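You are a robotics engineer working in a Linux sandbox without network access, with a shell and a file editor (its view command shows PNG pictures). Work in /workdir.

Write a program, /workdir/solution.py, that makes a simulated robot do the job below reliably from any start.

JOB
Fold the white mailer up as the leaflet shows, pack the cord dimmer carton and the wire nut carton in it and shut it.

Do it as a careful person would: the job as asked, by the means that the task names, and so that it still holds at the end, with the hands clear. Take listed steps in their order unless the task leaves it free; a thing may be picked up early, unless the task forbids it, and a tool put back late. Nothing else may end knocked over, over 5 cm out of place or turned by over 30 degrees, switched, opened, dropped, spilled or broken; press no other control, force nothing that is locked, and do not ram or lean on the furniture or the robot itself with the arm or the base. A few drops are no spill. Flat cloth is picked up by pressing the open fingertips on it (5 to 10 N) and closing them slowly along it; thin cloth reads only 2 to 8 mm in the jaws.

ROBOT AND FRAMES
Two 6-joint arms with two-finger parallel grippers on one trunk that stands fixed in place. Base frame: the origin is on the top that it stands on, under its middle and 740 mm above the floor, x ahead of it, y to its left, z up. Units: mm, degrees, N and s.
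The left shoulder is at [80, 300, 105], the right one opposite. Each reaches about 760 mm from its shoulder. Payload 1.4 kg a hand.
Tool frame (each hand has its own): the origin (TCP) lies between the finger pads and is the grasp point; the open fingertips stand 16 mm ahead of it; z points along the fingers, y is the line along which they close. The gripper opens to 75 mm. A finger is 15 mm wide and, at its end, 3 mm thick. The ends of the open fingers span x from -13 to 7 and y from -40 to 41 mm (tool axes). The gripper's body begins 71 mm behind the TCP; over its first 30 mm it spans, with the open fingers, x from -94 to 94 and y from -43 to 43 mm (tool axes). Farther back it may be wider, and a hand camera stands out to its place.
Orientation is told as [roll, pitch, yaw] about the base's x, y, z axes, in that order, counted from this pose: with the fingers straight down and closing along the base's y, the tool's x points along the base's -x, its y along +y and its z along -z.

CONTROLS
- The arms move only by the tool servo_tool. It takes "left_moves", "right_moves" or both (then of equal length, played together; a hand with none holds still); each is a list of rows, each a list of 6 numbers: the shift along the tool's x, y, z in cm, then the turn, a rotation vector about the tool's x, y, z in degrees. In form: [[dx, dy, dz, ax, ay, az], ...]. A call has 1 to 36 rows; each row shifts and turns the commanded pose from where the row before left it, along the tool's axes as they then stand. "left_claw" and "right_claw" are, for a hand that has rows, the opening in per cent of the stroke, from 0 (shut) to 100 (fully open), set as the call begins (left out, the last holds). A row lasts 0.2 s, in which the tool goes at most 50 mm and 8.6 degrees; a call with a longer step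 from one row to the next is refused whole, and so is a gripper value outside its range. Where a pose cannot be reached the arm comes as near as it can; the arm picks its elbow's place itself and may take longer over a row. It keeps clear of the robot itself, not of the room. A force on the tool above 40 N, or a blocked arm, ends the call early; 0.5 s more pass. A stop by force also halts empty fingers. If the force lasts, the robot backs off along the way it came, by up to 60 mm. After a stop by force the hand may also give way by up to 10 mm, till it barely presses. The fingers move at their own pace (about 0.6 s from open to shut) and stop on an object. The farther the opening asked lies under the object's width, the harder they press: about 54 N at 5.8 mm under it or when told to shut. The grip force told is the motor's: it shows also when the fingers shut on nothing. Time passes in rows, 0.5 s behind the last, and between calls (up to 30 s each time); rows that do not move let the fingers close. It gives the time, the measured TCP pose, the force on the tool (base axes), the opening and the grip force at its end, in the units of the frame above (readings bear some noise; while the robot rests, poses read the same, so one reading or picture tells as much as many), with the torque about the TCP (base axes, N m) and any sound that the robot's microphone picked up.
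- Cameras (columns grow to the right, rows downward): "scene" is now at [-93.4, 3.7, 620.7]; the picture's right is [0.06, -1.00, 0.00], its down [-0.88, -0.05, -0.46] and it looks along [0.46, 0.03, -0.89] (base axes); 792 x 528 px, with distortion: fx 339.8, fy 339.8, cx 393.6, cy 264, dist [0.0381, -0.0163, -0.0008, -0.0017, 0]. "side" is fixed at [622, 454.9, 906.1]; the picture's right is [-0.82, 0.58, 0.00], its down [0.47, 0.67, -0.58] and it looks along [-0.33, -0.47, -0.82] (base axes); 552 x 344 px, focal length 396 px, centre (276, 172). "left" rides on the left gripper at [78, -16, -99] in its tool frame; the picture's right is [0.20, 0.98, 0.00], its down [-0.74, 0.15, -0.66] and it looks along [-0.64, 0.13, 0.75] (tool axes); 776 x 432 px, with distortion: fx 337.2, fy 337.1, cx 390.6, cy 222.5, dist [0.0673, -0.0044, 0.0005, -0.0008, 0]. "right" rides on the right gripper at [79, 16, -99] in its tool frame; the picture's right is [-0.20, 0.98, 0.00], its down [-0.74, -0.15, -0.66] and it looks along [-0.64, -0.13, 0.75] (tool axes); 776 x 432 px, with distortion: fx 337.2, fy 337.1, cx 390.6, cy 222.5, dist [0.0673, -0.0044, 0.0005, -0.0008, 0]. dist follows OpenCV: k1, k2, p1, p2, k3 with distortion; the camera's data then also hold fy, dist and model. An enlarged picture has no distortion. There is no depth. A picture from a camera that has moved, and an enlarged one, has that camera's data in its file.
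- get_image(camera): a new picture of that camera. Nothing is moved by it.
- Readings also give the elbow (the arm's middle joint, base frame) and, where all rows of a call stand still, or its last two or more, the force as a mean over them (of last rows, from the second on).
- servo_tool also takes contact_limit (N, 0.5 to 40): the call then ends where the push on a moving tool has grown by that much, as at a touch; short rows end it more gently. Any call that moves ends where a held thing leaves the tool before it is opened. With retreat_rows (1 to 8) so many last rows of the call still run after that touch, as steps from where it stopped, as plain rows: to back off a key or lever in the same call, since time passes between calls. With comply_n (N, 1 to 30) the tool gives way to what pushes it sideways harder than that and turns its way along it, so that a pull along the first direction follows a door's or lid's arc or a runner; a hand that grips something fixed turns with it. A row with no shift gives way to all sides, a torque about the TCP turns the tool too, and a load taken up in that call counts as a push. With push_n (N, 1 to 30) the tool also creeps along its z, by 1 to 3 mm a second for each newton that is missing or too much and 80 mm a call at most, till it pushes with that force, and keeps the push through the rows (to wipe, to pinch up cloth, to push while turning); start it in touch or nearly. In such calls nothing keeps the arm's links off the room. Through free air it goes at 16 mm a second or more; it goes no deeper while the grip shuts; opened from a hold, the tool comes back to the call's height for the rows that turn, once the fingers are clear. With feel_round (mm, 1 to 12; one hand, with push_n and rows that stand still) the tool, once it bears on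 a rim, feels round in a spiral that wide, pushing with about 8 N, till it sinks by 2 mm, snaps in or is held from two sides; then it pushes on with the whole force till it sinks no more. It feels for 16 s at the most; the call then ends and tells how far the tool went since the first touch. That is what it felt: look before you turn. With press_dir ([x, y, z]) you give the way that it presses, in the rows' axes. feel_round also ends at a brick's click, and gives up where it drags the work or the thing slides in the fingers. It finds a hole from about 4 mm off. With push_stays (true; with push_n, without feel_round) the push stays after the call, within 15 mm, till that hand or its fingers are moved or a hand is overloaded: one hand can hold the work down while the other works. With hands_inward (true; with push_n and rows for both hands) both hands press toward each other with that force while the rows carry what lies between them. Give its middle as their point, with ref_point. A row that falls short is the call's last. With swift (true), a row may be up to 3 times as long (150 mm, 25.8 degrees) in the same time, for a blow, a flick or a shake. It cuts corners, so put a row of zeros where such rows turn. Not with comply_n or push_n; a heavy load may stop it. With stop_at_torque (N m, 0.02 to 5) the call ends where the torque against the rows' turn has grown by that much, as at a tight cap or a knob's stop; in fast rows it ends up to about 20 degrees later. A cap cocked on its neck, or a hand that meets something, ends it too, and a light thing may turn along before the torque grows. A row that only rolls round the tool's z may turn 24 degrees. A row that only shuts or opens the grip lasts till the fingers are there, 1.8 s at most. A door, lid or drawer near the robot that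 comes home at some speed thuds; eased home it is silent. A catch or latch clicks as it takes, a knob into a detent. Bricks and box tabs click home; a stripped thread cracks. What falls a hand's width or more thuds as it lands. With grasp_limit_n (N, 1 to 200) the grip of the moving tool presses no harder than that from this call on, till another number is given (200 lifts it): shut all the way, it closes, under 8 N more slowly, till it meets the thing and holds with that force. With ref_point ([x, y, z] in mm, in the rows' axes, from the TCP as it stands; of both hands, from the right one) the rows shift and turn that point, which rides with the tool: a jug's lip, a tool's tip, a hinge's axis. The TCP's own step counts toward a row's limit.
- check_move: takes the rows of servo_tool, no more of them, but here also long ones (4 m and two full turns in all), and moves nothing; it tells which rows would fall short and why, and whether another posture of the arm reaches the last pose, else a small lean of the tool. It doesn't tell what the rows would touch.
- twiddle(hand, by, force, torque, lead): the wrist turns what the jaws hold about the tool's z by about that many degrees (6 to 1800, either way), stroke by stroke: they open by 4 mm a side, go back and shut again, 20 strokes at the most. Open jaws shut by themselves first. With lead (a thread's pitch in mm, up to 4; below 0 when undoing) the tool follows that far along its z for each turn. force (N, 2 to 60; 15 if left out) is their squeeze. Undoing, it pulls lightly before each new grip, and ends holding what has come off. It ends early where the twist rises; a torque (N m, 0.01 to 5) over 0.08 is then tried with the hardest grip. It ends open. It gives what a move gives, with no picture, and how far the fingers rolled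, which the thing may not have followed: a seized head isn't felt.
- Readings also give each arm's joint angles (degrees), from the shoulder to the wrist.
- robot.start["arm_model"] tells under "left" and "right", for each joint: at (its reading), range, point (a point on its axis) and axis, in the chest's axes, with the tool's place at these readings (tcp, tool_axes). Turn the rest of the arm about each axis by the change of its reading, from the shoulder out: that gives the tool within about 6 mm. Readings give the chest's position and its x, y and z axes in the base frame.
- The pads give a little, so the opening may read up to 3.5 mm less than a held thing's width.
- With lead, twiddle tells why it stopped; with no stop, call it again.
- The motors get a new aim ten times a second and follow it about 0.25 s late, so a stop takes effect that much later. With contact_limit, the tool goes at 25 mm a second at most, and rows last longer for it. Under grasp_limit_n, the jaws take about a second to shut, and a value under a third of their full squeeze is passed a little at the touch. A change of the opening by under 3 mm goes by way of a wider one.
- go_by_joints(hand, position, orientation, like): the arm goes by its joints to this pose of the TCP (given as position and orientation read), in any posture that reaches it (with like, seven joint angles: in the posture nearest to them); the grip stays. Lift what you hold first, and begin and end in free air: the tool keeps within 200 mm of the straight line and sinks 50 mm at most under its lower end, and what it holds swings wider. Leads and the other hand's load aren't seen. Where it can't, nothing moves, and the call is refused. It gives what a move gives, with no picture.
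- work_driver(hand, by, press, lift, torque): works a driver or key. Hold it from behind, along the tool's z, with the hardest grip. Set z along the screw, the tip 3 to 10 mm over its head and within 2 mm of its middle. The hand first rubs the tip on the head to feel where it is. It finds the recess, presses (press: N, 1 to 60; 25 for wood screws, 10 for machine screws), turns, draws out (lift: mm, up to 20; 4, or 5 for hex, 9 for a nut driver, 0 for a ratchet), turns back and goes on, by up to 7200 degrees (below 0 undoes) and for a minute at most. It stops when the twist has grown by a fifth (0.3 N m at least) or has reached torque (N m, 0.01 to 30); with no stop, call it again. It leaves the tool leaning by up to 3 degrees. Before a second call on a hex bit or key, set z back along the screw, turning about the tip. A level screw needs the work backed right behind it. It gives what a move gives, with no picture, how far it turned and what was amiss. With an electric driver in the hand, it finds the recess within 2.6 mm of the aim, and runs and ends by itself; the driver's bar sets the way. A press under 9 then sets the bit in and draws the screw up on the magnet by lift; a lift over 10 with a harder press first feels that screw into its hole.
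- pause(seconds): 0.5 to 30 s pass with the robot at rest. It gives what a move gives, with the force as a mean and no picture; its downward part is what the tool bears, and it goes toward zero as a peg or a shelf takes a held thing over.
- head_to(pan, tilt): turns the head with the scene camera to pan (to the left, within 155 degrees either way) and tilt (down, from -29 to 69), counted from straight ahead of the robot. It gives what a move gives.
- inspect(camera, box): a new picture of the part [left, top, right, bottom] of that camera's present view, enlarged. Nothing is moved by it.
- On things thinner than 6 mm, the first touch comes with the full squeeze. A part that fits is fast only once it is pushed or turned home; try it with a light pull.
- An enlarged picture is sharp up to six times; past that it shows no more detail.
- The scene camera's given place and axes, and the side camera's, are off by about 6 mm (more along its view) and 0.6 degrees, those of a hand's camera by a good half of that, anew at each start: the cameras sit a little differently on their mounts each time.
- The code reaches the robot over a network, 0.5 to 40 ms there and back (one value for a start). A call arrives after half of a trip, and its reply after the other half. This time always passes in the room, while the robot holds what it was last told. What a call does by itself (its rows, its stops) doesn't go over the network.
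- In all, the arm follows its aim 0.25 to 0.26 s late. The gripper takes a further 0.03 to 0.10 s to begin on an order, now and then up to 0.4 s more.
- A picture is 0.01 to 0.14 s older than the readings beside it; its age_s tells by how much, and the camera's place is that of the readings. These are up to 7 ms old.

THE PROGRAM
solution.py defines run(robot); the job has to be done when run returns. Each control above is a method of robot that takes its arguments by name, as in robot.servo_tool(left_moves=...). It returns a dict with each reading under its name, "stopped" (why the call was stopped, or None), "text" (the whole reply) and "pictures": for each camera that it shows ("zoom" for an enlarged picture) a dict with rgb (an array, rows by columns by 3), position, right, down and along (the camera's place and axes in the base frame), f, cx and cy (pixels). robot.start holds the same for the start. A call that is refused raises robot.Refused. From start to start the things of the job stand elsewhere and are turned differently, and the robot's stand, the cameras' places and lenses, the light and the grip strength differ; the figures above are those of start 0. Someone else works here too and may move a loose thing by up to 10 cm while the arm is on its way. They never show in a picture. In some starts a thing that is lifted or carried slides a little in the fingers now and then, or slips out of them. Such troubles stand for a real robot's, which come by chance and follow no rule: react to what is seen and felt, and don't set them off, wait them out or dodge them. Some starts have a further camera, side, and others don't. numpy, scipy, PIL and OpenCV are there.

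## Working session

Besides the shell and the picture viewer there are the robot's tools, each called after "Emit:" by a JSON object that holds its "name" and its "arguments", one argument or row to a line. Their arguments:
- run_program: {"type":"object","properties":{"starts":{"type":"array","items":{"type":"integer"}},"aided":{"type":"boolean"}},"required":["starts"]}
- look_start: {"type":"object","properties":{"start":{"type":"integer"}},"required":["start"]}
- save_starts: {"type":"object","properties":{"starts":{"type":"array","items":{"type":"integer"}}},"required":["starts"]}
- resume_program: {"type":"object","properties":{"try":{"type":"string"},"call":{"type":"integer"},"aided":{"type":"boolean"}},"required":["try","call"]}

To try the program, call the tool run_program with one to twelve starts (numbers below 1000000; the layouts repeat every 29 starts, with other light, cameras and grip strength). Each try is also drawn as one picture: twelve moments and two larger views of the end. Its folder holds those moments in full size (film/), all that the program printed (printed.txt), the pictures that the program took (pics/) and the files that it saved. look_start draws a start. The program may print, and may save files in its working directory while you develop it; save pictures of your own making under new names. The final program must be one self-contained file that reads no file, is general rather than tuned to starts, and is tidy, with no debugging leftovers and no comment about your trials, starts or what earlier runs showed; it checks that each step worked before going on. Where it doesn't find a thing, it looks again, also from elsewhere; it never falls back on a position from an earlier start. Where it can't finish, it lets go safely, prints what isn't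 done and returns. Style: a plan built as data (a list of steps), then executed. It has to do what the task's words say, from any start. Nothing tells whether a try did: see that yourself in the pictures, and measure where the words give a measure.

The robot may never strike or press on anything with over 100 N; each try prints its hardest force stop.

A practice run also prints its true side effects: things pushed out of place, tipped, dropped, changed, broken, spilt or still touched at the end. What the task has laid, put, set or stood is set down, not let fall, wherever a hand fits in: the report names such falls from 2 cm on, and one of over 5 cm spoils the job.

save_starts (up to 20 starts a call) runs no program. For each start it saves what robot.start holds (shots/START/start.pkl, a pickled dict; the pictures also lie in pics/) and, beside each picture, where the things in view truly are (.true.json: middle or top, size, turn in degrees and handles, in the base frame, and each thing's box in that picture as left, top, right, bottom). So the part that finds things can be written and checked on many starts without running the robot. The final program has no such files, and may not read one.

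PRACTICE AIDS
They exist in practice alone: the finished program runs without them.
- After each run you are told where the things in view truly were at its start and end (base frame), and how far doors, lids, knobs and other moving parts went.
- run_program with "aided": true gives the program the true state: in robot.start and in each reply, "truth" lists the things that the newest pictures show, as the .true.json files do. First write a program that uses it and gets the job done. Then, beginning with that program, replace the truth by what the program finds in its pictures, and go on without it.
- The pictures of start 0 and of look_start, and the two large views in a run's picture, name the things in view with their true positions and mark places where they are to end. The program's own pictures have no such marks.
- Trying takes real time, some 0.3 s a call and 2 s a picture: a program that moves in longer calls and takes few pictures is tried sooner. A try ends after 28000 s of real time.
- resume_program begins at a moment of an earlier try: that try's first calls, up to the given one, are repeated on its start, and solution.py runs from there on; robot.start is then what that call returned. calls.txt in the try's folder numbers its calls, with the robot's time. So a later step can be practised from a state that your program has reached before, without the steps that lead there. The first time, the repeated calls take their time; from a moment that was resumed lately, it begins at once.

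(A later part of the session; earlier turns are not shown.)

View /workdir/pics/t.png

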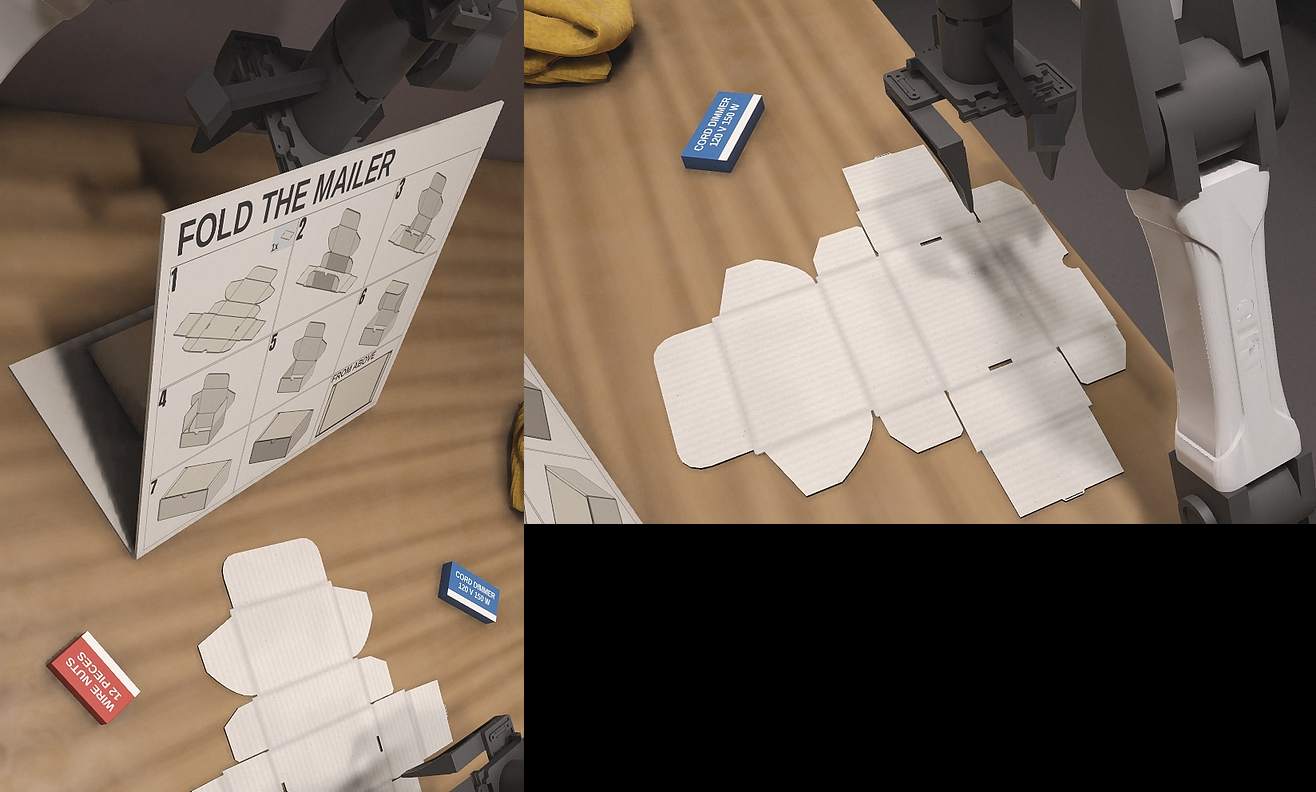

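```bash
cd /workdir; cat > solution.py <<'EOF'
import numpy as np, cv2, json
def run(robot):
    r = robot.inspect(camera='side', box=[330,0,520,125])
    r = robot.inspect(camera='side', box=[330,60,500,175])
    r = robot.head_to(pan=150, tilt=69)
    r = robot.get_image(camera='scene')
EOF
```

```text
(no output)
```

Emit:
{"name": "run_program", "arguments": {
  "starts": [20]
}}

```text
start 20: the program ran to its end; ended at 2 s after 4 calls; force stops 0; side effects: none; picture: runs/004_start20/film.png
truly, at the start (base frame, mm): white mailer middle [236.0, 218.0, 2.0], turned 117.0 degrees; cord dimmer carton middle [53.0, 573.0, 9.0], turned 159.0 degrees; white mailer inside top [232.0, 216.0, 3.0], turned 117.0 degrees; wire nut carton middle [241.0, -60.0, 9.0], turned 50.0 degrees; white mailer front wall middle [309.0, 255.0, 2.0], turned to 0.0 degrees (shut 90.0, open 0.0); white mailer left front ear middle [357.0, 159.0, 2.0], turned to -0.0 degrees (shut 90.0, open 0.0); white mailer right front ear middle [260.0, 351.0, 2.0], turned to -0.0 degrees (shut 90.0, open 0.0); white mailer left outer wall middle [290.0, 111.0, 2.0], turned to -0.0 degrees (shut 90.0, open 0.0); white mailer right outer wall middle [182.0, 325.0, 2.0], turned to -0.0 degrees (shut 90.0, open 0.0); white mailer left wall top middle [305.0, 80.0, 2.0], turned to -0.0 degrees (shut 90.0, open 0.0); white mailer right wall top middle [166.0, 357.0, 2.0], turned to -0.0 degrees (shut 90.0, open 0.0); white mailer left inner wall middle [321.0, 50.0, 2.0], turned to -0.0 degrees (shut 90.0, open 0.0); white mailer right inner wall middle [151.0, 387.0, 2.0], turned to -0.0 degrees (shut 90.0, open 0.0); white mailer back wall middle [161.0, 181.0, 2.0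], turned to -0.0 degrees (shut 90.0, open 0.0); white mailer left back ear middle [211.0, 86.0, 2.0], turned to 0.0 degrees (shut 90.0, open 0.0); white mailer right back ear middle [114.0, 278.0, 2.0], turned to 0.0 degrees (shut 90.0, open 0.0)
truly, at the end (base frame, mm): white mailer middle [236.0, 218.0, 2.0], turned 117.0 degrees; cord dimmer carton middle [53.0, 573.0, 9.0], turned 159.0 degrees; white mailer inside top [232.0, 216.0, 3.0], turned 117.0 degrees; wire nut carton middle [241.0, -60.0, 9.0], turned 50.0 degrees; white mailer front wall middle [309.0, 255.0, 2.0], turned to 0.0 degrees (shut 90.0, open 0.0); white mailer left front ear middle [357.0, 159.0, 2.0], turned to -0.0 degrees (shut 90.0, open 0.0); white mailer right front ear middle [260.0, 351.0, 2.0], turned to -0.0 degrees (shut 90.0, open 0.0); white mailer left outer wall middle [290.0, 111.0, 2.0], turned to -0.0 degrees (shut 90.0, open 0.0); white mailer right outer wall middle [182.0, 325.0, 2.0], turned to -0.0 degrees (shut 90.0, open 0.0); white mailer left wall top middle [305.0, 80.0, 2.0], turned to -0.0 degrees (shut 90.0, open 0.0); white mailer right wall top middle [166.0, 357.0, 2.0], turned to -0.0 degrees (shut 90.0, open 0.0); white mailer left inner wall middle [321.0, 50.0, 2.0], turned to -0.0 degrees (shut 90.0, open 0.0); white mailer right inner wall middle [151.0, 387.0, 2.0], turned to -0.0 degrees (shut 90.0, open 0.0); white mailer back wall middle [161.0, 181.0, 2.0], turned to -0.0 degrees (shut 90.0, open 0.0); white mailer left back ear middle [211.0, 86.0, 2.0], turned to 0.0 degrees (shut 90.0, open 0.0); white mailer right back ear middle [114.0, 278.0, 2.0], turned to 0.0 degrees (shut 90.0, open 0.0)
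truly, parts that move: white mailer front wall turns from 90 (shut) to 0 (open) degrees: 0 at the start, 0 to 0 on the way, 0 at the end; white mailer left front ear turns from 90 (shut) to 0 (open) degrees: -0 at the start, -0 to -0 on the way, -0 at the end; white mailer right front ear turns from 90 (shut) to 0 (open) degrees: -0 at the start, -0 to -0 on the way, -0 at the end; white mailer left outer wall turns from 90 (shut) to 0 (open) degrees: -0 at the start, -0 to -0 on the way, -0 at the end; white mailer right outer wall turns from 90 (shut) to 0 (open) degrees: -0 at the start, -0 to -0 on the way, -0 at the end; white mailer left wall top turns from 90 (shut) to 0 (open) degrees: -0 at the start, -0 to -0 on the way, -0 at the end; white mailer right wall top turns from 90 (shut) to 0 (open) degrees: -0 at the start, -0 to -0 on the way, -0 at the end; white mailer left inner wall turns from 90 (shut) to 0 (open) degrees: -0 at the start, -0 to -0 on the way, -0 at the end
```

```bash
cd /workdir; python3 -c "
import cv2,numpy as np
a=cv2.imread('runs/004_start20/pics/001_zoom.png');b=cv2.imread('runs/004_start20/pics/002_zoom.png');c=cv2.imread('runs/004_start20/pics/004_scene.png')
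print(a.shape,b.shape,c.shape)
l=np.vstack([a,b]);H=max(l.shape[0],c.shape[0])
f=lambda i: np.pad(i,((0,H-i.shape[0]),(0,0),(0,0)))
cv2.imwrite('pics/t.png',np.hstack([f(l),f(c)]))
"
```

```text
(344, 552, 3) (344, 552, 3) (528, 792, 3)
```

View /workdir/pics/t.png

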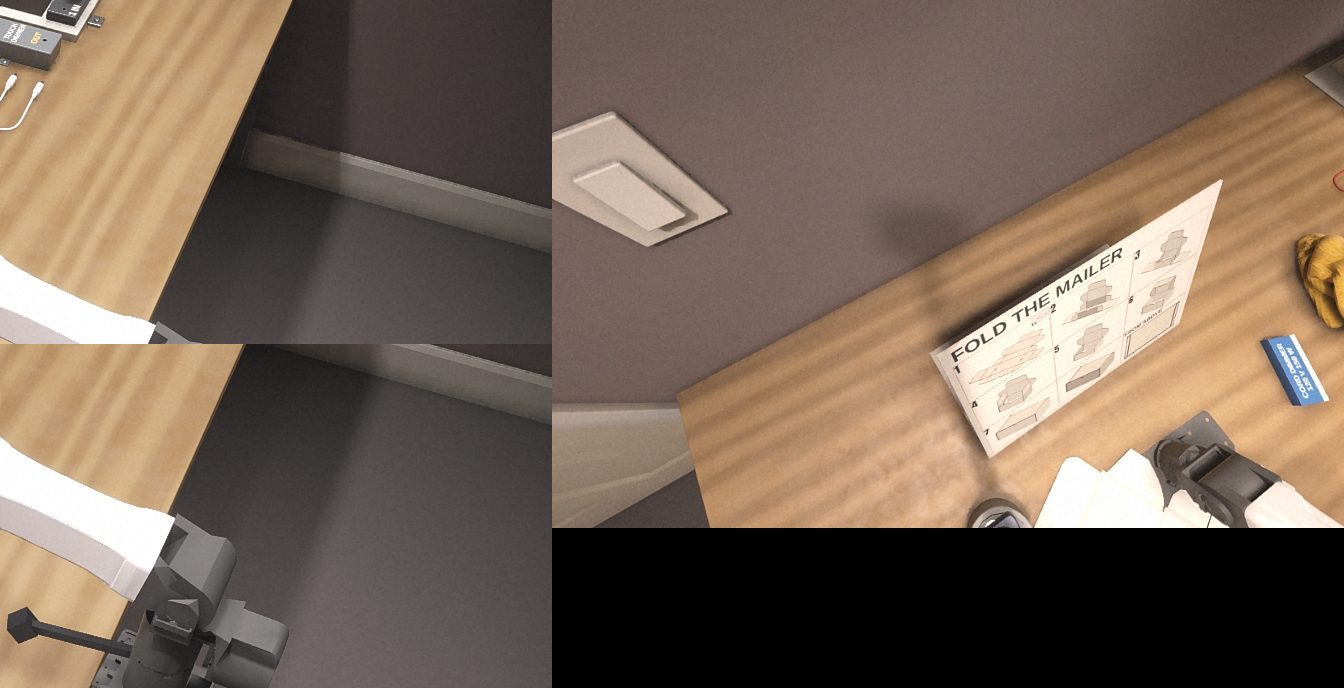

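```bash
cd /workdir; cat > solution.py <<'EOF'
import numpy as np, cv2, json
def run(robot):
    for b in ([360,10,460,72],[410,45,510,107],[335,50,435,112],[385,85,485,147],[345,90,445,152],[385,120,485,182]):
        r = robot.inspect(camera='side', box=b)
EOF
cat > show.py <<'EOF'
import sys,cv2,numpy as np
# usage: show.py ncols scale files...
n=int(sys.argv[1]); sc=float(sys.argv[2]); ims=[]
for f in sys.argv[3:]:
    i=cv2.imread(f); i=cv2.resize(i,None,fx=sc,fy=sc,interpolation=cv2.INTER_AREA)
    cv2.putText(i,f.split('/')[-1][:-4],(4,14),0,0.5,(0,255,0),1); ims.append(i)
H=max(i.shape[0] for i in ims);W=max(i.shape[1] for i in ims)
ims=[np.pad(i,((0,H-i.shape[0]),(0,W-i.shape[1]),(0,0))) for i in ims]
while len(ims)%n: ims.append(ims[0]*0)
cv2.imwrite('/workdir/pics/t.png',np.vstack([np.hstack(ims[k:k+n]) for k in range(0,len(ims),n)]))
EOF
```

```text
(no output)
```

Emit:
{"name": "run_program", "arguments": {
  "starts": [0]
}}

```text
start 0: the program ran to its end; ended at 0 s after 6 calls; force stops 0; side effects: none; picture: runs/005_start0/film.png
truly, at the start (base frame, mm): white mailer middle [172.0, 8.0, 2.0], turned 101.0 degrees; cord dimmer carton middle [195.0, 359.0, 9.0], turned -64.0 degrees; white mailer inside top [168.0, 7.0, 3.0], turned 101.0 degrees; wire nut carton middle [300.0, -334.0, 9.0], turned -130.0 degrees; white mailer left inner wall middle [209.0, -177.0, 2.0], turned to -0.0 degrees (shut 90.0, open 0.0); white mailer right front ear middle [232.0, 129.0, 2.0], turned to -0.0 degrees (shut 90.0, open 0.0); white mailer left wall top middle [202.0, -144.0, 2.0], turned to -0.0 degrees (shut 90.0, open 0.0); white mailer left front ear middle [273.0, -82.0, 2.0], turned to -0.0 degrees (shut 90.0, open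 0.0); white mailer left outer wall middle [195.0, -110.0, 2.0], turned to -0.0 degrees (shut 90.0, open 0.0); white mailer right inner wall middle [136.0, 193.0, 2.0], turned to -0.0 degrees (shut 90.0, open 0.0); white mailer right wall top middle [142.0, 160.0, 2.0], turned to -0.0 degrees (shut 90.0, open 0.0); white mailer right outer wall middle [149.0, 126.0, 2.0], turned to -0.0 degrees (shut 90.0, open 0.0); white mailer front wall middle [253.0, 24.0, 2.0], turned to 0.0 degrees (shut 90.0, open 0.0); white mailer left back ear middle [113.0, -113.0, 2.0], turned to 0.0 degrees (shut 90.0, open 0.0); white mailer right back ear middle [71.0, 98.0, 2.0], turned to 0.0 degrees (shut 90.0, open 0.0); white mailer left lid wing middle [30.0, -122.0, 2.0], turned to 0.0 degrees (shut 90.0, open 0.0)
truly, at the end (base frame, mm): white mailer middle [172.0, 8.0, 2.0], turned 101.0 degrees; cord dimmer carton middle [195.0, 359.0, 9.0], turned -64.0 degrees; white mailer inside top [168.0, 7.0, 3.0], turned 101.0 degrees; wire nut carton middle [300.0, -334.0, 9.0], turned -130.0 degrees; white mailer left inner wall middle [209.0, -177.0, 2.0], turned to -0.0 degrees (shut 90.0, open 0.0); white mailer right front ear middle [232.0, 129.0, 2.0], turned to -0.0 degrees (shut 90.0, open 0.0); white mailer left wall top middle [202.0, -144.0, 2.0], turned to -0.0 degrees (shut 90.0, open 0.0); white mailer left front ear middle [273.0, -82.0, 2.0], turned to -0.0 degrees (shut 90.0, open 0.0); white mailer left outer wall middle [195.0, -110.0, 2.0], turned to -0.0 degrees (shut 90.0, open 0.0); white mailer right inner wall middle [136.0, 193.0, 2.0], turned to -0.0 degrees (shut 90.0, open 0.0); white mailer right wall top middle [142.0, 160.0, 2.0], turned to -0.0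 degrees (shut 90.0, open 0.0); white mailer right outer wall middle [149.0, 126.0, 2.0], turned to -0.0 degrees (shut 90.0, open 0.0); white mailer front wall middle [253.0, 24.0, 2.0], turned to 0.0 degrees (shut 90.0, open 0.0); white mailer left back ear middle [113.0, -113.0, 2.0], turned to 0.0 degrees (shut 90.0, open 0.0); white mailer right back ear middle [71.0, 98.0, 2.0], turned to 0.0 degrees (shut 90.0, open 0.0); white mailer left lid wing middle [30.0, -122.0, 2.0], turned to 0.0 degrees (shut 90.0, open 0.0)
truly, parts that move: white mailer left inner wall turns from 90 (shut) to 0 (open) degrees: -0 at the start, -0 to -0 on the way, -0 at the end; white mailer right front ear turns from 90 (shut) to 0 (open) degrees: -0 at the start, -0 to -0 on the way, -0 at the end; white mailer left wall top turns from 90 (shut) to 0 (open) degrees: -0 at the start, -0 to -0 on the way, -0 at the end; white mailer left front ear turns from 90 (shut) to 0 (open) degrees: -0 at the start, -0 to -0 on the way, -0 at the end; white mailer left outer wall turns from 90 (shut) to 0 (open) degrees: -0 at the start, -0 to -0 on the way, -0 at the end; white mailer right inner wall turns from 90 (shut) to 0 (open) degrees: -0 at the start, -0 to -0 on the way, -0 at the end; white mailer right wall top turns from 90 (shut) to 0 (open) degrees: -0 at the start, -0 to -0 on the way, -0 at the end; white mailer right outer wall turns from 90 (shut) to 0 (open) degrees: -0 at the start, -0 to -0 on the way, -0 at the end
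```

```bash
cd /workdir; python3 show.py 2 1.25 runs/005_start0/pics/00[1-6]_zoom.png
```

```text
(no output)
```

View /workdir/pics/t.png

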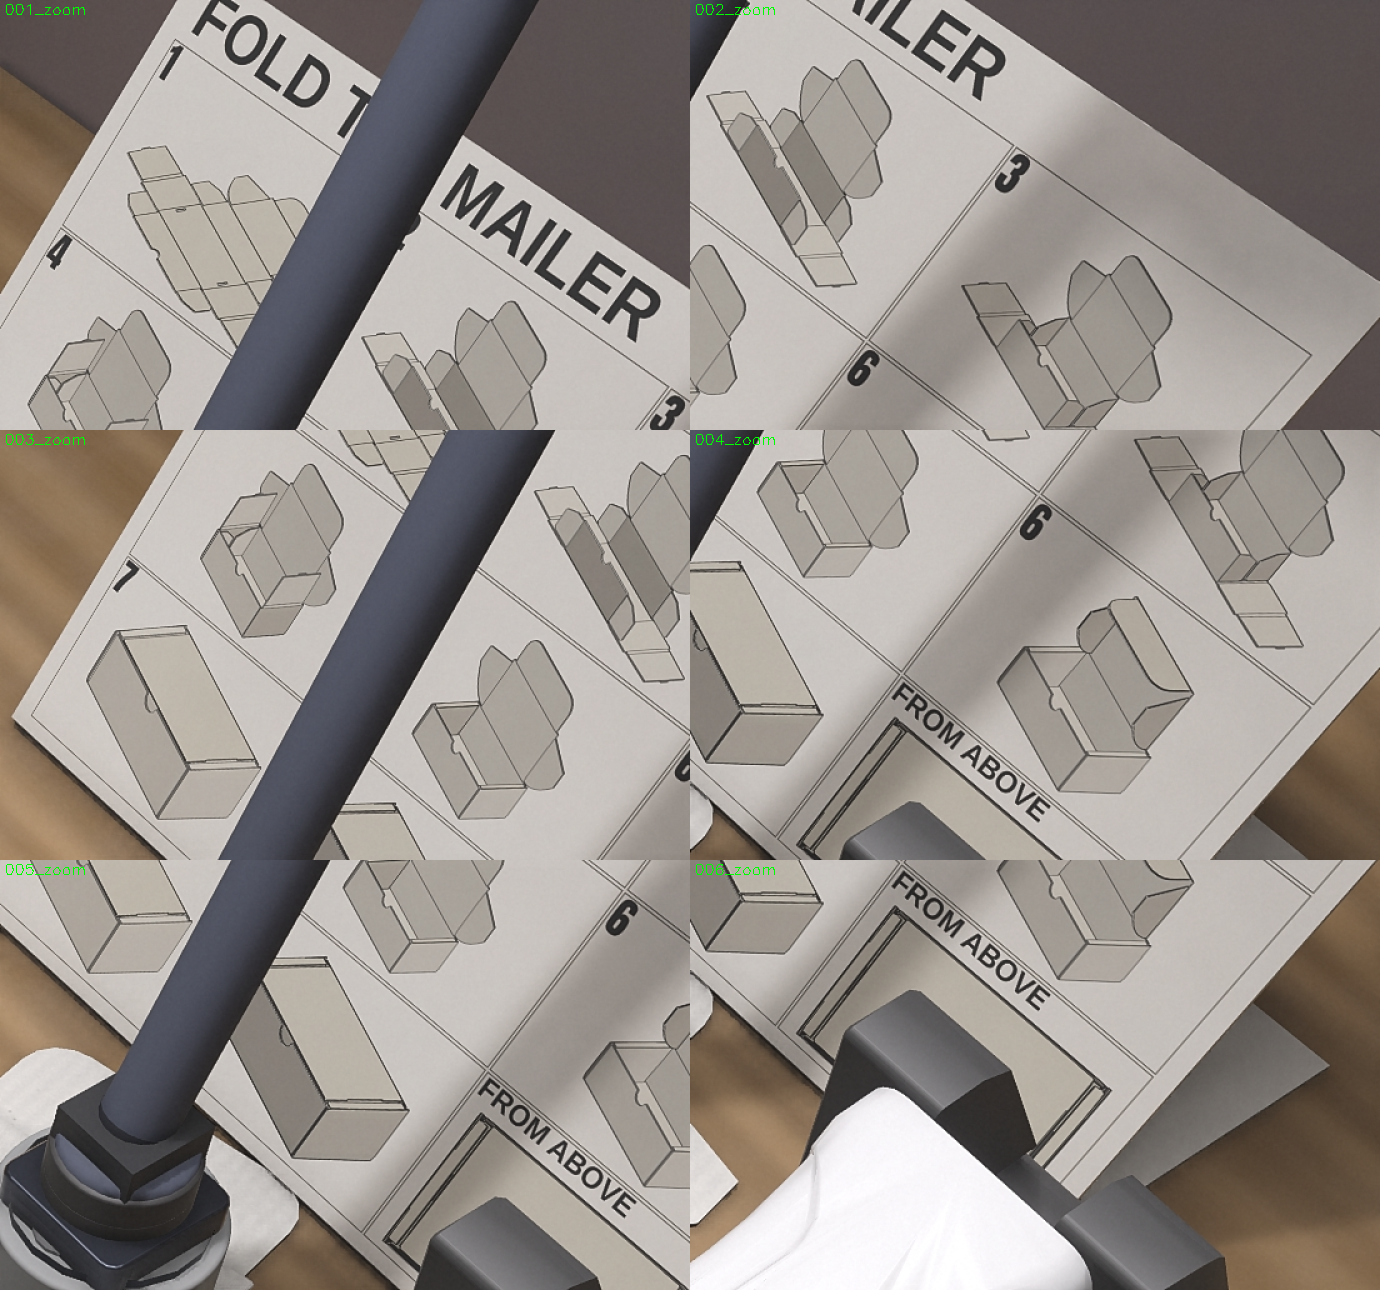

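```bash
cd /workdir; mkdir -p dev
cat > dev/lib0.py <<'EOF'
import numpy as np, cv2, json, pickle, time
from scipy.spatial.transform import Rotation as Rot, Slerp
np.set_printoptions(precision=1, suppress=True, linewidth=160)
R0 = np.diag([-1., 1., -1.])
def unit(v):
    v = np.asarray(v, float); return v / np.linalg.norm(v)
def pose(p, R):
    T = np.eye(4); T[:3, :3] = R; T[:3, 3] = p; return T
def rot(axis, deg):
    return Rot.from_rotvec(unit(axis) * np.radians(deg)).as_matrix()
def read_pose(r, h):
    return pose(r[h + '_position'], Rot.from_euler('xyz', r[h + '_orientation'], degrees=True).as_matrix() @ R0)
def frame(z, x):
    z = unit(z); x = np.asarray(x, float); x = unit(x - z * (x @ z))
    return np.column_stack([x, np.cross(z, x), z])
def rpy(R):
    return Rot.from_matrix(R[:3,:3] @ R0).as_euler('xyz', degrees=True)
def between(A, B, s):
    w = Rot.from_matrix(A[:3, :3].T @ B[:3, :3]).as_rotvec()
    return pose(A[:3, 3] + s * (B[:3, 3] - A[:3, 3]), A[:3, :3] @ Rot.from_rotvec(w * s).as_matrix())
def row(A, B):
    D = np.linalg.inv(A) @ B
    return [float(v) for v in np.r_[D[:3, 3] / 10, np.degrees(Rot.from_matrix(D[:3, :3]).as_rotvec())]]
def gap(A, B):
    r = np.array(row(A, B)); return 10 * np.linalg.norm(r[:3]), np.linalg.norm(r[3:])
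def line(A, B, mm=30, deg=8):
    d, a = gap(A, B); n = max(1, int(np.ceil(max(d / mm, a / deg))))
    return [between(A, B, (i + 1) / n) for i in range(n)]
class Bot:
    def __init__(s, robot):
        s.robot = robot; s.r = robot.start; s.truth = robot.start.get('truth')
        s.cmd = {h: read_pose(s.r, h) for h in ('left', 'right')}
    def play(s, paths, claws=None, **kw):
        n = max(len(p) for p in paths.values())
        for k in range(0, n, 36):
            a = dict(kw); m = min(36, n - k)
            for h, p in paths.items():
                p = p + [p[-1]] * (n - len(p)); cur = s.cmd[h]; rows = []
                for T in p[k:k + m]:
                    rows.append(row(cur, T)); cur = T
                a[h + '_moves'] = rows; s.cmd[h] = cur
                if claws and h in claws: a[h + '_claw'] = claws[h]
            s.r = s.robot.servo_tool(**a); s.truth = s.r.get('truth', s.truth)
            if s.r['stopped']:
                print('STOP', s.r['stopped']); break
        return s.r
    def go(s, h, T, claw=None, mm=30, deg=8, **kw):
        return s.play({h: line(s.cmd[h], T, mm, deg)}, None if claw is None else {h: claw}, **kw)
    def meas(s, h): return read_pose(s.r, h)
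    def rep(s, h, tag=''):
        M = s.meas(h); C = s.cmd[h]
        print(tag, 't', s.r['t'], h[0], 'p', M[:3, 3], 'dp', M[:3, 3] - C[:3, 3], 'dr', np.degrees(Rot.from_matrix(M[:3,:3] @ C[:3,:3].T).as_rotvec()), 'F', s.r[h + '_ft_force'], 'w', s.r[h + '_width'])
    def thing(s, n):
        for t in s.truth:
            if t['name'] == n: return t
    def mailer(s):
        t = s.thing('white mailer'); a = np.radians(t['yaw'] - 90)
        return pose([t['centre'][0], t['centre'][1], 0], rot([0, 0, 1], t['yaw'] - 90))
    def angles(s):
        t = s.thing('white mailer')
        print('   M', t and (t['centre'], t['yaw'], t['tilt']), ' '.join('%s=%.0f' % (''.join(w[0] for w in t['name'].split()[2:]), t['now']) for t in s.truth if 'now' in t and abs(t['now']) > 0.5))
EOF
cat > mk.sh <<'EOF'
#!/bin/bash
cd /workdir; cat "$@" > solution.py; python3 -m py_compile solution.py
EOF
chmod +x mk.sh
cat > dev/e1.py <<'EOF'
def run(robot):
    import os
    print(os.getcwd(), os.path.exists('/workdir/dev'))
    b = Bot(robot); M = b.mailer()
    robot.head_to(pan=0, tilt=60)
    b.go('left', pose([250, 520, 140], rot([0,0,1],45) @ R0), claw=0); b.rep('left')
    print(b.r['pictures'].keys(), b.r['text'], len(b.truth))
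    for box in ([260,170,520,343],[260,270,520,443]):
        robot.inspect(camera='scene', box=box)
    T = pose([300, -100, 100], rot([0,0,1],60) @ R0)
    t0=time.time()
    b.go('right', T, claw=0); b.rep('right'); print(time.time()-t0)
    for i in range(3):
        b.go('right', T); b.rep('right')
    robot.get_image(camera='right')
    T = pose([296, -20, 40], rot([0,0,1],60) @ R0)
    b.go('right', T); b.rep('right')
    robot.get_image(camera='right')
    for z in (30, 25, 20, 15, 10, 5, 0, -5):
        T[2,3] = z
        b.go('right', T.copy()); b.rep('right')
    robot.get_image(camera='right')
    for i in range(3):
        T[1,3] += 20
        b.go('right', T.copy(), mm=5); b.rep('right'); b.angles()
    for i in range(3):
        T[0,3] -= 30
        b.go('right', T.copy(), mm=5); b.rep('right'); b.angles()
    robot.get_image(camera='scene'); robot.get_image(camera='side')
    print([t['name'] for t in b.truth])
EOF
./mk.sh dev/lib0.py dev/e1.py
```

```text
(no output)
```

Emit:
{"name": "run_program", "arguments": {
  "starts": [1],
  "aided": true
}}

```text
start 1: the program ran to its end; ended at 23 s after 28 calls; force stops 1, the hardest at 40 N; side effects: pm box is still touched; picture: runs/006_start1/film.png
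truly, at the start (base frame, mm): white mailer middle [296.0, 7.0, 2.0], turned 95.0 degrees; cord dimmer carton middle [250.0, 429.0, 9.0], turned 46.0 degrees; white mailer inside top [292.0, 7.0, 3.0], turned 95.0 degrees; wire nut carton middle [250.0, -322.0, 9.0], turned -56.0 degrees; white mailer left inner wall middle [314.0, -181.0, 2.0], turned to -0.0 degrees (shut 90.0, open 0.0); white mailer left wall top middle [311.0, -147.0, 2.0], turned to -0.0 degrees (shut 90.0, open 0.0); yellow t-shirt middle [50.0, 578.0, 35.0], its own corners (two of the hem, then the upper outer ends) [[77.0, 536.0, 1.0], [40.0, 576.0, 1.0], [77.0, 691.0, 1.0], [86.0, 608.0, 1.0]], the middle of its top edge [71.0, 610.0, 58.0], 16% lying open; white mailer left front ear middle [388.0, -92.0, 2.0], turned to -0.0 degrees (shut 90.0, open 0.0); white mailer left outer wall middle [308.0, -112.0, 2.0], turned to -0.0 degrees (shut 90.0, open 0.0); white mailer left back ear middle [225.0, -108.0, 2.0], turned to 0.0 degrees (shut 90.0, open 0.0); white mailer right inner wall middle [278.0, 195.0, 2.0], turned to -0.0 degrees (shut 90.0, open 0.0); white mailer front wall middle [378.0, 15.0, 2.0], turned to 0.0 degrees (shut 90.0, open 0.0); white mailer left lid wing middle [142.0, -108.0, 2.0], turned to 0.0 degrees (shut 90.0, open 0.0); white mailer right wall top middle [281.0, 161.0, 2.0], turned to -0.0 degrees (shut 90.0, open 0.0); white mailer back wall middle [213.0, -1.0, 2.0], turned to -0.0 degrees (shut 90.0, open 0.0); white mailer right outer wall middle [285.0, 127.0, 2.0], turned to -0.0 degrees (shut 90.0, open 0.0)
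truly, at the end (base frame, mm): white mailer middle [264.0, 7.0, 2.0], turned 95.0 degrees; cord dimmer carton middle [250.0, 429.0, 9.0], turned 46.0 degrees; wire nut carton middle [250.0, -322.0, 9.0], turned -56.0 degrees; white mailer back wall middle [181.0, -1.0, 2.0], turned to 0.0 degrees (shut 90.0, open 0.0); white mailer left outer wall middle [274.0, -113.0, 2.0], turned to 0.1 degrees (shut 90.0, open 0.0); white mailer left back ear middle [192.0, -108.0, 2.0], turned to 0.0 degrees (shut 90.0, open 0.0); white mailer front wall middle [346.0, 14.0, 2.0], turned to 0.2 degrees (shut 90.0, open 0.0); white mailer left front ear middle [354.0, -93.0, 2.0], turned to 0.0 degrees (shut 90.0, open 0.0); white mailer left wall top middle [277.0, -148.0, 2.0], turned to -0.0 degrees (shut 90.0, open 0.0); white mailer right outer wall middle [253.0, 126.0, 2.0], turned to 0.1 degrees (shut 90.0, open 0.0); white mailer lid middle [100.0, -8.0, 2.0], turned to 0.0 degrees (shut 90.0, open 0.0); white mailer right back ear middle [173.0, 107.0, 2.0], turned to 0.1 degrees (shut 90.0, open 0.0); white mailer left inner wall middle [280.0, -181.0, 2.0], turned to -0.0 degrees (shut 90.0, open 0.0); white mailer left lid wing middle [109.0, -107.0, 2.0], turned to 0.0 degrees (shut 90.0, open 0.0); white mailer right front ear middle [335.0, 121.0, 2.0], turned to 0.0 degrees (shut 90.0, open 0.0); white mailer right wall top middle [250.0, 161.0, 2.0], turned to -0.0 degrees (shut 90.0, open 0.0)
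truly, parts that move: white mailer left inner wall turns from 90 (shut) to 0 (open) degrees: -0 at the start, -0 to -0 on the way, -0 at the end; white mailer left wall top turns from 90 (shut) to 0 (open) degrees: -0 at the start, -0 to -0 on the way, -0 at the end; white mailer left front ear turns from 90 (shut) to 0 (open) degrees: -0 at the start, -0 to -0 on the way, 0 at the end; white mailer left outer wall turns from 90 (shut) to 0 (open) degrees: -0 at the start, -0 to 0.8 on the way, 0.1 at the end; white mailer left back ear turns from 90 (shut) to 0 (open) degrees: 0 at the start, 0 to 0 on the way, 0 at the end; white mailer right inner wall turns from 90 (shut) to 0 (open) degrees: -0 at the start, -0 to -0 on the way, -0 at the end; white mailer front wall turns from 90 (shut) to 0 (open) degrees: 0 at the start, 0 to 0.2 on the way, 0.2 at the end; white mailer left lid wing turns from 90 (shut) to 0 (open) degrees: 0 at the start, 0 to 0 on the way, 0 at the end
r p [ 296.4 -100.3   99.2] dp [-3.6 -0.3 -0.8] dr [-0.1  0.3 -0.5] F [-0.4, -0.8, 0.0] w 0.0
 t 7.1 r p [ 296.5 -100.2   99.3] dp [-3.5 -0.2 -0.7] dr [ 0.   0.2 -0.5] F [-0.4, -0.9, -0.4] w 0.0
 t 8.4 r p [295.2 -21.1  39.6] dp [-0.8 -1.1 -0.4] dr [ 0.1  0.3 -0.2] F [-0.1, -0.4, -0.4] w 0.0
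 t 9.2 r p [295.5 -19.6  30.2] dp [-0.5  0.4  0.2] dr [ 0.2  0.3 -0.2] F [0.3, -0.1, 0.9] w 0.0
 t 9.9 r p [295.5 -20.   25.7] dp [-0.5  0.   0.7] dr [ 0.1  0.3 -0.3] F [1.1, 0.9, 0.3] w 0.0
 t 10.6 r p [295.3 -19.9  21.2] dp [-0.7  0.1  1.2] dr [ 0.1  0.3 -0.2] F [0.6, 0.4, 3.8] w 0.0
 t 11.3 r p [295.  -19.9  19.9] dp [-1.   0.1  4.9] dr [ 0.2  0.1 -0.2] F [1.1, 2.3, 12.7] w 0.0
 t 12.1 r p [294.9 -20.2  18.9] dp [-1.1 -0.2  8.9] dr [ 0.3  0.1 -0.3] F [1.9, 2.9, 20.1] w 0.0
 t 12.8 r p [294.1 -22.   16.9] dp [-1.9 -2.  11.9] dr [ 0.1  0.3 -0.3] F [1.9, 3.0, 25.3] w 0.0
 t 13.5 r p [293.5 -22.3  14.5] dp [-2.5 -2.3 14.5] dr [-0.1  0.3 -0.3] F [1.9, 3.8, 29.7] w 0.0
 t 14.2 r p [293.1 -22.8  12.3] dp [-2.9 -2.8 17.3] dr [-0.2  0.4 -0.3] F [2.4, 4.6, 37.1] w 0.0
 t 15.6 r p [291.9 -19.1  13.2] dp [ -4.1 -19.1  18.2] dr [-4.3  0.2  0.1] F [2.0, 0.7, 29.2] w 0.0
   M ([296.0, 7.0, 2.0], 95.0, 0) 
 t 16.9 r p [293.1 -14.9  16.7] dp [ -2.9 -34.9  21.7] dr [-8.2 -0.1  0.9] F [2.8, -3.4, 26.7] w 0.0
   M ([296.0, 7.0, 2.0], 95.0, 0) 
 t 18.2 r p [291.6  -9.5  17.1] dp [ -4.4 -49.5  22.1] dr [-12.2   0.3   1.6] F [1.9, -8.4, 18.4] w 0.0
   M ([295.0, 9.0, 2.0], 96.0, 0) low=1
STOP stopped in row 6 (right hand): the force on the tool passed its limit at 40 N (the readings are from after the stop); the commanded pose is now the measured one
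 t 19.8 r p [290.1 -16.9  21. ] dp [ 24.1 -56.9  26. ] dr [-14.7  -3.6   3.1] F [-0.6, -2.4, 1.5] w 0.0
   M ([295.0, 9.0, 2.0], 96.0, 0) low=1
 t 21.5 r p [268.4 -13.4  20.2] dp [ 32.4 -53.4  25.2] dr [-13.7  -5.7   3.5] F [3.5, 1.1, 7.9] w 0.0
   M ([281.0, 10.0, 2.0], 95.0, 0) 
 t 23.4 r p [241.7 -14.5  19.9] dp [ 35.7 -54.5  24.9] dr [-13.4  -6.8   3.8] F [4.6, 3.3, 11.1] w 0.0
   M ([264.0, 7.0, 2.0], 95.0, 0) 
['white mailer', 'cord dimmer carton', 'white mailer inside', 'wire nut carton', 'white mailer back wall', 'white mailer left outer wall', 'white mailer left back ear', 'white mailer front wall', 'white mailer left front ear', 'white mailer left wall top', 'white mailer right outer wall', 'white mailer lid', 'white mailer right back ear', 'white mailer left inner wall', 'white mailer left lid wing', 'white mailer right front ear']
```

```bash
cd /workdir; cut -c1-250 runs/006_start1/printed.txt | head -30; ls runs/006_start1/pics/*.png; python3 show.py 2 0.9 $(ls runs/006_start1/pics/*.png | grep -v 000_ | head -8)
```

```text
/workdir/runs/006_start1 True
 t 2.8 l p [250.9 520.3 139.6] dp [ 0.9  0.3 -0.4] dr [ 0.2  0.1 -0.5] F [-0.2, 0.4, 0.0] w 0.0
dict_keys([]) t: 2.8
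left_position: [250.9, 520.3, 139.6]
left_orientation: [0.2, -0.1, 44.5]
left_ft_force: [-0.2, 0.4, 0.0]
left_moment: [-0.04, 0.02, -0.02]
left_width: 0.0
left_grasp_force: 44.2
left_joint angles: [-48.4, 13.9, 0.0, 85.7, 80.3, 90.2, -3.9]
left_elbow: [115.0, 362.2, 361.0]
right_position: [398.8, -297.5, 130.5]
right_orientation: [0.1, -0.2, -0.1]
right_ft_force: [-0.7, -0.2, 0.1]
right_moment: [0.0, 0.0, -0.03]
right_width: 74.9
right_grasp_force: 0.2
right_joint angles: [0.3, 24.9, 0.0, 72.9, 82.0, 89.9, 0.4]
right_elbow: [191.2, -299.1, 345.0]
left joints allow a turn about the tool's z of: [120.0, -130.0]
chest position: [-0.1, 0.2, 105.0]
chest axes: [[1.0, 0.0, 0.0], [0.0, 1.0, 0.0], [0.0, 0.0, 1.0]]
head pan, tilt: [0.0, 60.0] 16
 t 5.0 r p [ 296.5 -100.4   99.2] dp [-3.5 -0.4 -0.8] dr [-0.1  0.3 -0.5] F [-0.3, -0.8, 0.2] w 0.0
3.1073107719421387
 t 5.7 r p [ 296.3 -100.3   99.2] dp [-3.7 -0.3 -0.8] dr [-0.1  0.3 -0.5] F [-0.6, -0.6, 0.5] w 0.0
 t 6.4 r p [ 296.4 -100.3   99.2] dp [-3.6 -0.3 -0.8] dr [-0.1  0.3 -0.5] F [-0.4, -0.8, 0.0] w 0.0
 t 7.1 r p [ 296.5 -100.2   99.3] dp [-3.5 -0.2 -0.7] dr [ 0.   0.2 -0.5] F [-0.4, -0.9, -0.4] w 0.0
 t 8.4 r p [295.2 -21.1  39.6] dp [-0.8 -1.1 -0.4] dr [ 0.1  0.3 -0.2] F [-0.1, -0.4, -0.4] w 0.0
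 t 9.2 r p [295.5 -19.6  30.2] dp [-0.5  0.4  0.2] dr [ 0.2  0.3 -0.2] F [0.3, -0.1, 0.9] w 0.0
runs/006_start1/pics/000_left.png
runs/006_start1/pics/000_right.png
runs/006_start1/pics/000_scene.png
runs/006_start1/pics/000_side.png
runs/006_start1/pics/003_zoom.png
runs/006_start1/pics/004_zoom.png
runs/006_start1/pics/010_right.png
runs/006_start1/pics/012_right.png
runs/006_start1/pics/022_right.png
runs/006_start1/pics/031_scene.png
runs/006_start1/pics/032_side.png
```

View /workdir/pics/t.png

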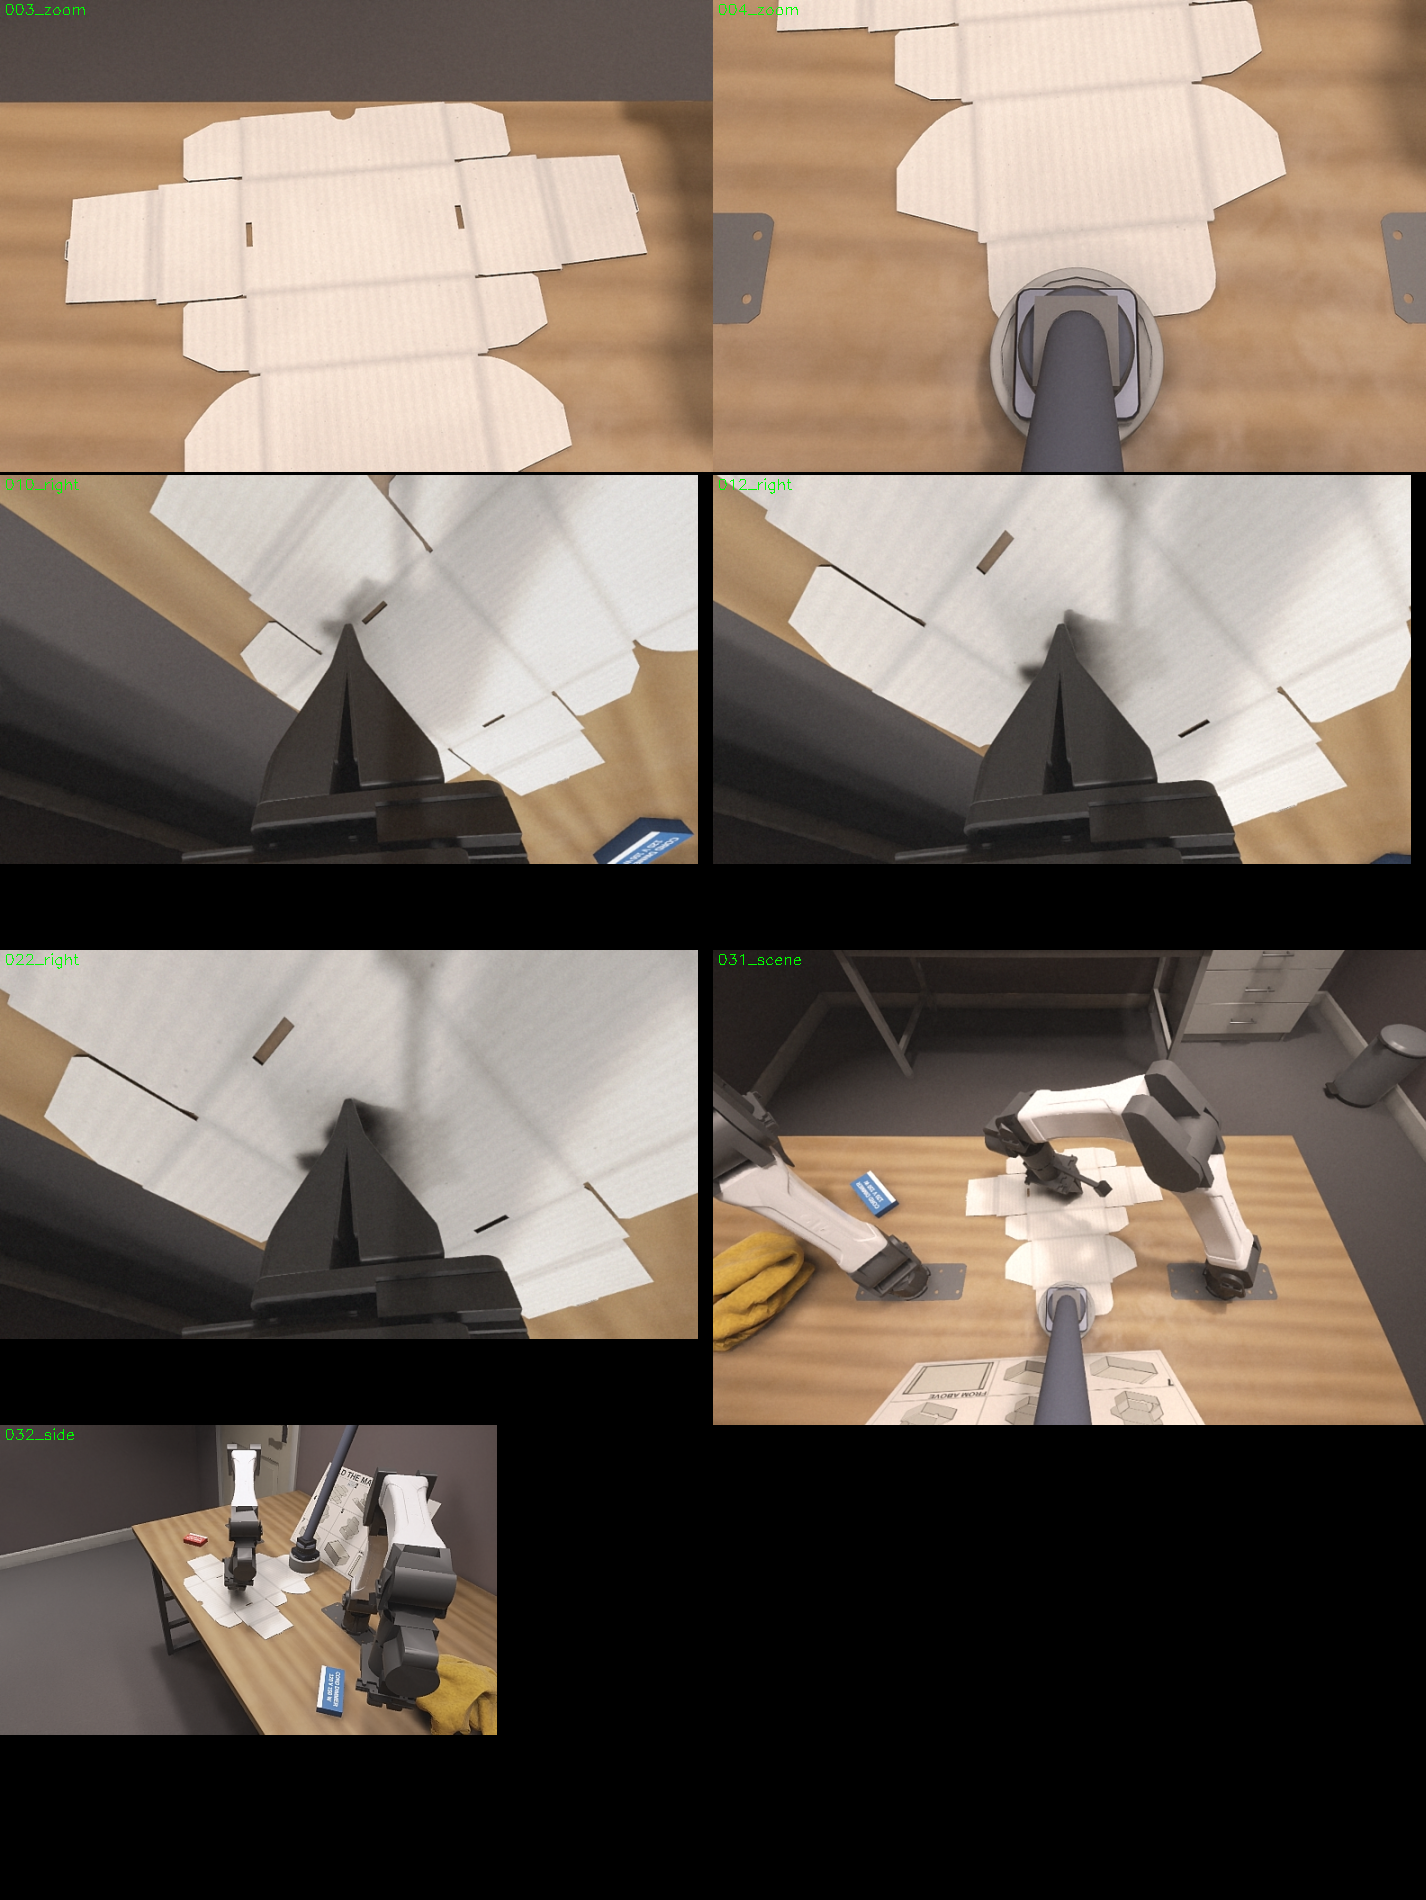

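```bash
cd /workdir; cat > dev/geo.py <<'EOF'
import json,numpy as np,cv2,sys
sys.path.insert(0,'/workdir/dev')
from lib0 import *
# hinge geometry from the truth of all starts
acc={}
for s in range(29):
    seen={}
    for c in ['scene','side','left','right']:
        for th in json.load(open(f'shots/{s}/pics/000_{c}.true.json'))['things']: seen.setdefault(th['name'],th)
    m=seen['white mailer']; c=np.array(m['centre'])
    a=seen.get('white mailer left inner wall'); 
    d=np.array(a['handles'][0])-c if a else None
    yaw=np.degrees(np.arctan2(d[1],d[0]))+90 if a else m['yaw']-90
    R=rot([0,0,1],yaw)
    for n,t in seen.items():
        if 'pivot' in t:
            acc.setdefault(n,[]).append(np.r_[R.T@(np.array(t['pivot'])-c),R.T@(np.array(t['centre'])-c),R.T@(np.array(t.get('handles',[t['centre']])[0])-c)])
for n in sorted(acc): print(n,len(acc[n]),np.mean(acc[n],0)[[0,1,3,4,6,7]])
def load(f):
    c=json.load(open(f+'.json')); c={k:(np.array(v) if isinstance(v,list) else v) for k,v in c.items()}; c['rgb']=cv2.imread(f+'.png'); return c
M=pose([296,7,0],rot([0,0,1],95.2-90))
k=3
ys,xs=np.mgrid[130:-290:-1/k,235:-235:-1/k]
P=np.stack([ys,xs,0*xs+3,0*xs+1],-1)@M.T
out=None
for f in ('004','003'):
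    c=load('runs/006_start1/pics/%s_zoom'%f); d=P[...,:3]-c['position']; z=d@c['along']
    u=(c['f']*(d@c['right'])/z+c['cx']).astype('f4'); v=(c['f']*(d@c['down'])/z+c['cy']).astype('f4')
    im=cv2.remap(c['rgb'],u,v,cv2.INTER_CUBIC)
    if out is None: out=im
    else:
        m=ys>-130; out[m]=im[m]
for g in range(-280,131,20):
    y=int((130-g)*k); cv2.line(out,(0,y),(out.shape[1],y),(255,120,0),1); cv2.putText(out,str(g),(0,y-2),0,0.45,(0,0,0),1)
for g in range(-220,221,20):
    x=int((235-g)*k); cv2.line(out,(x,0),(x,out.shape[0]),(255,120,0),1); cv2.putText(out,str(g),(x+1,12),0,0.45,(0,255,255),1)
cv2.imwrite('pics/t.png',out)
EOF
python3 dev/geo.py
```

```text
white mailer back wall 20 [-51.5  -0.2 -83.3  -0.1 -83.3  -0.1]
white mailer front wall 25 [51.5  0.1 82.5  0.1 82.5  0.1]
white mailer left back ear 20 [ -83.6  -84.8  -81.4 -107.5  -77.6 -124.3]
white mailer left front ear 29 [  83.8  -84.8   81.6 -107.4   77.8 -124.4]
white mailer left inner wall 24 [   0.1 -158.     0.1 -188.8    0.  -212.2]
white mailer left lid wing 5 [-162.8  -76.9 -164.2 -100.  -174.  -122.8]
white mailer left outer wall 29 [   0.1  -88.3    0.1 -120.1    0.1 -120.1]
white mailer left wall top 26 [   0.1 -151.2    0.1 -154.8    0.1 -154.8]
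white mailer lid 5 [-114.5   -0.2 -164.6   -0.3 -164.6   -0.3]
white mailer right back ear 24 [-83.8  84.9 -81.8 107.5 -78.  124.2]
white mailer right front ear 27 [ 83.7  85.1  81.5 107.6  77.7 124.4]
white mailer right inner wall 29 [ -0.1 158.1  -0.2 188.8  -0.1 212.3]
white mailer right lid wing 13 [-162.9   76.9 -164.5   99.8 -174.2  122.8]
white mailer right outer wall 28 [ -0.1  88.2  -0.  120.   -0.  120. ]
white mailer right wall top 29 [ -0.  151.3  -0.1 154.9  -0.1 154.9]
white mailer tuck flap 1 [-213.6    0.1 -241.9   -0.1 -262.5   -0.3]
```

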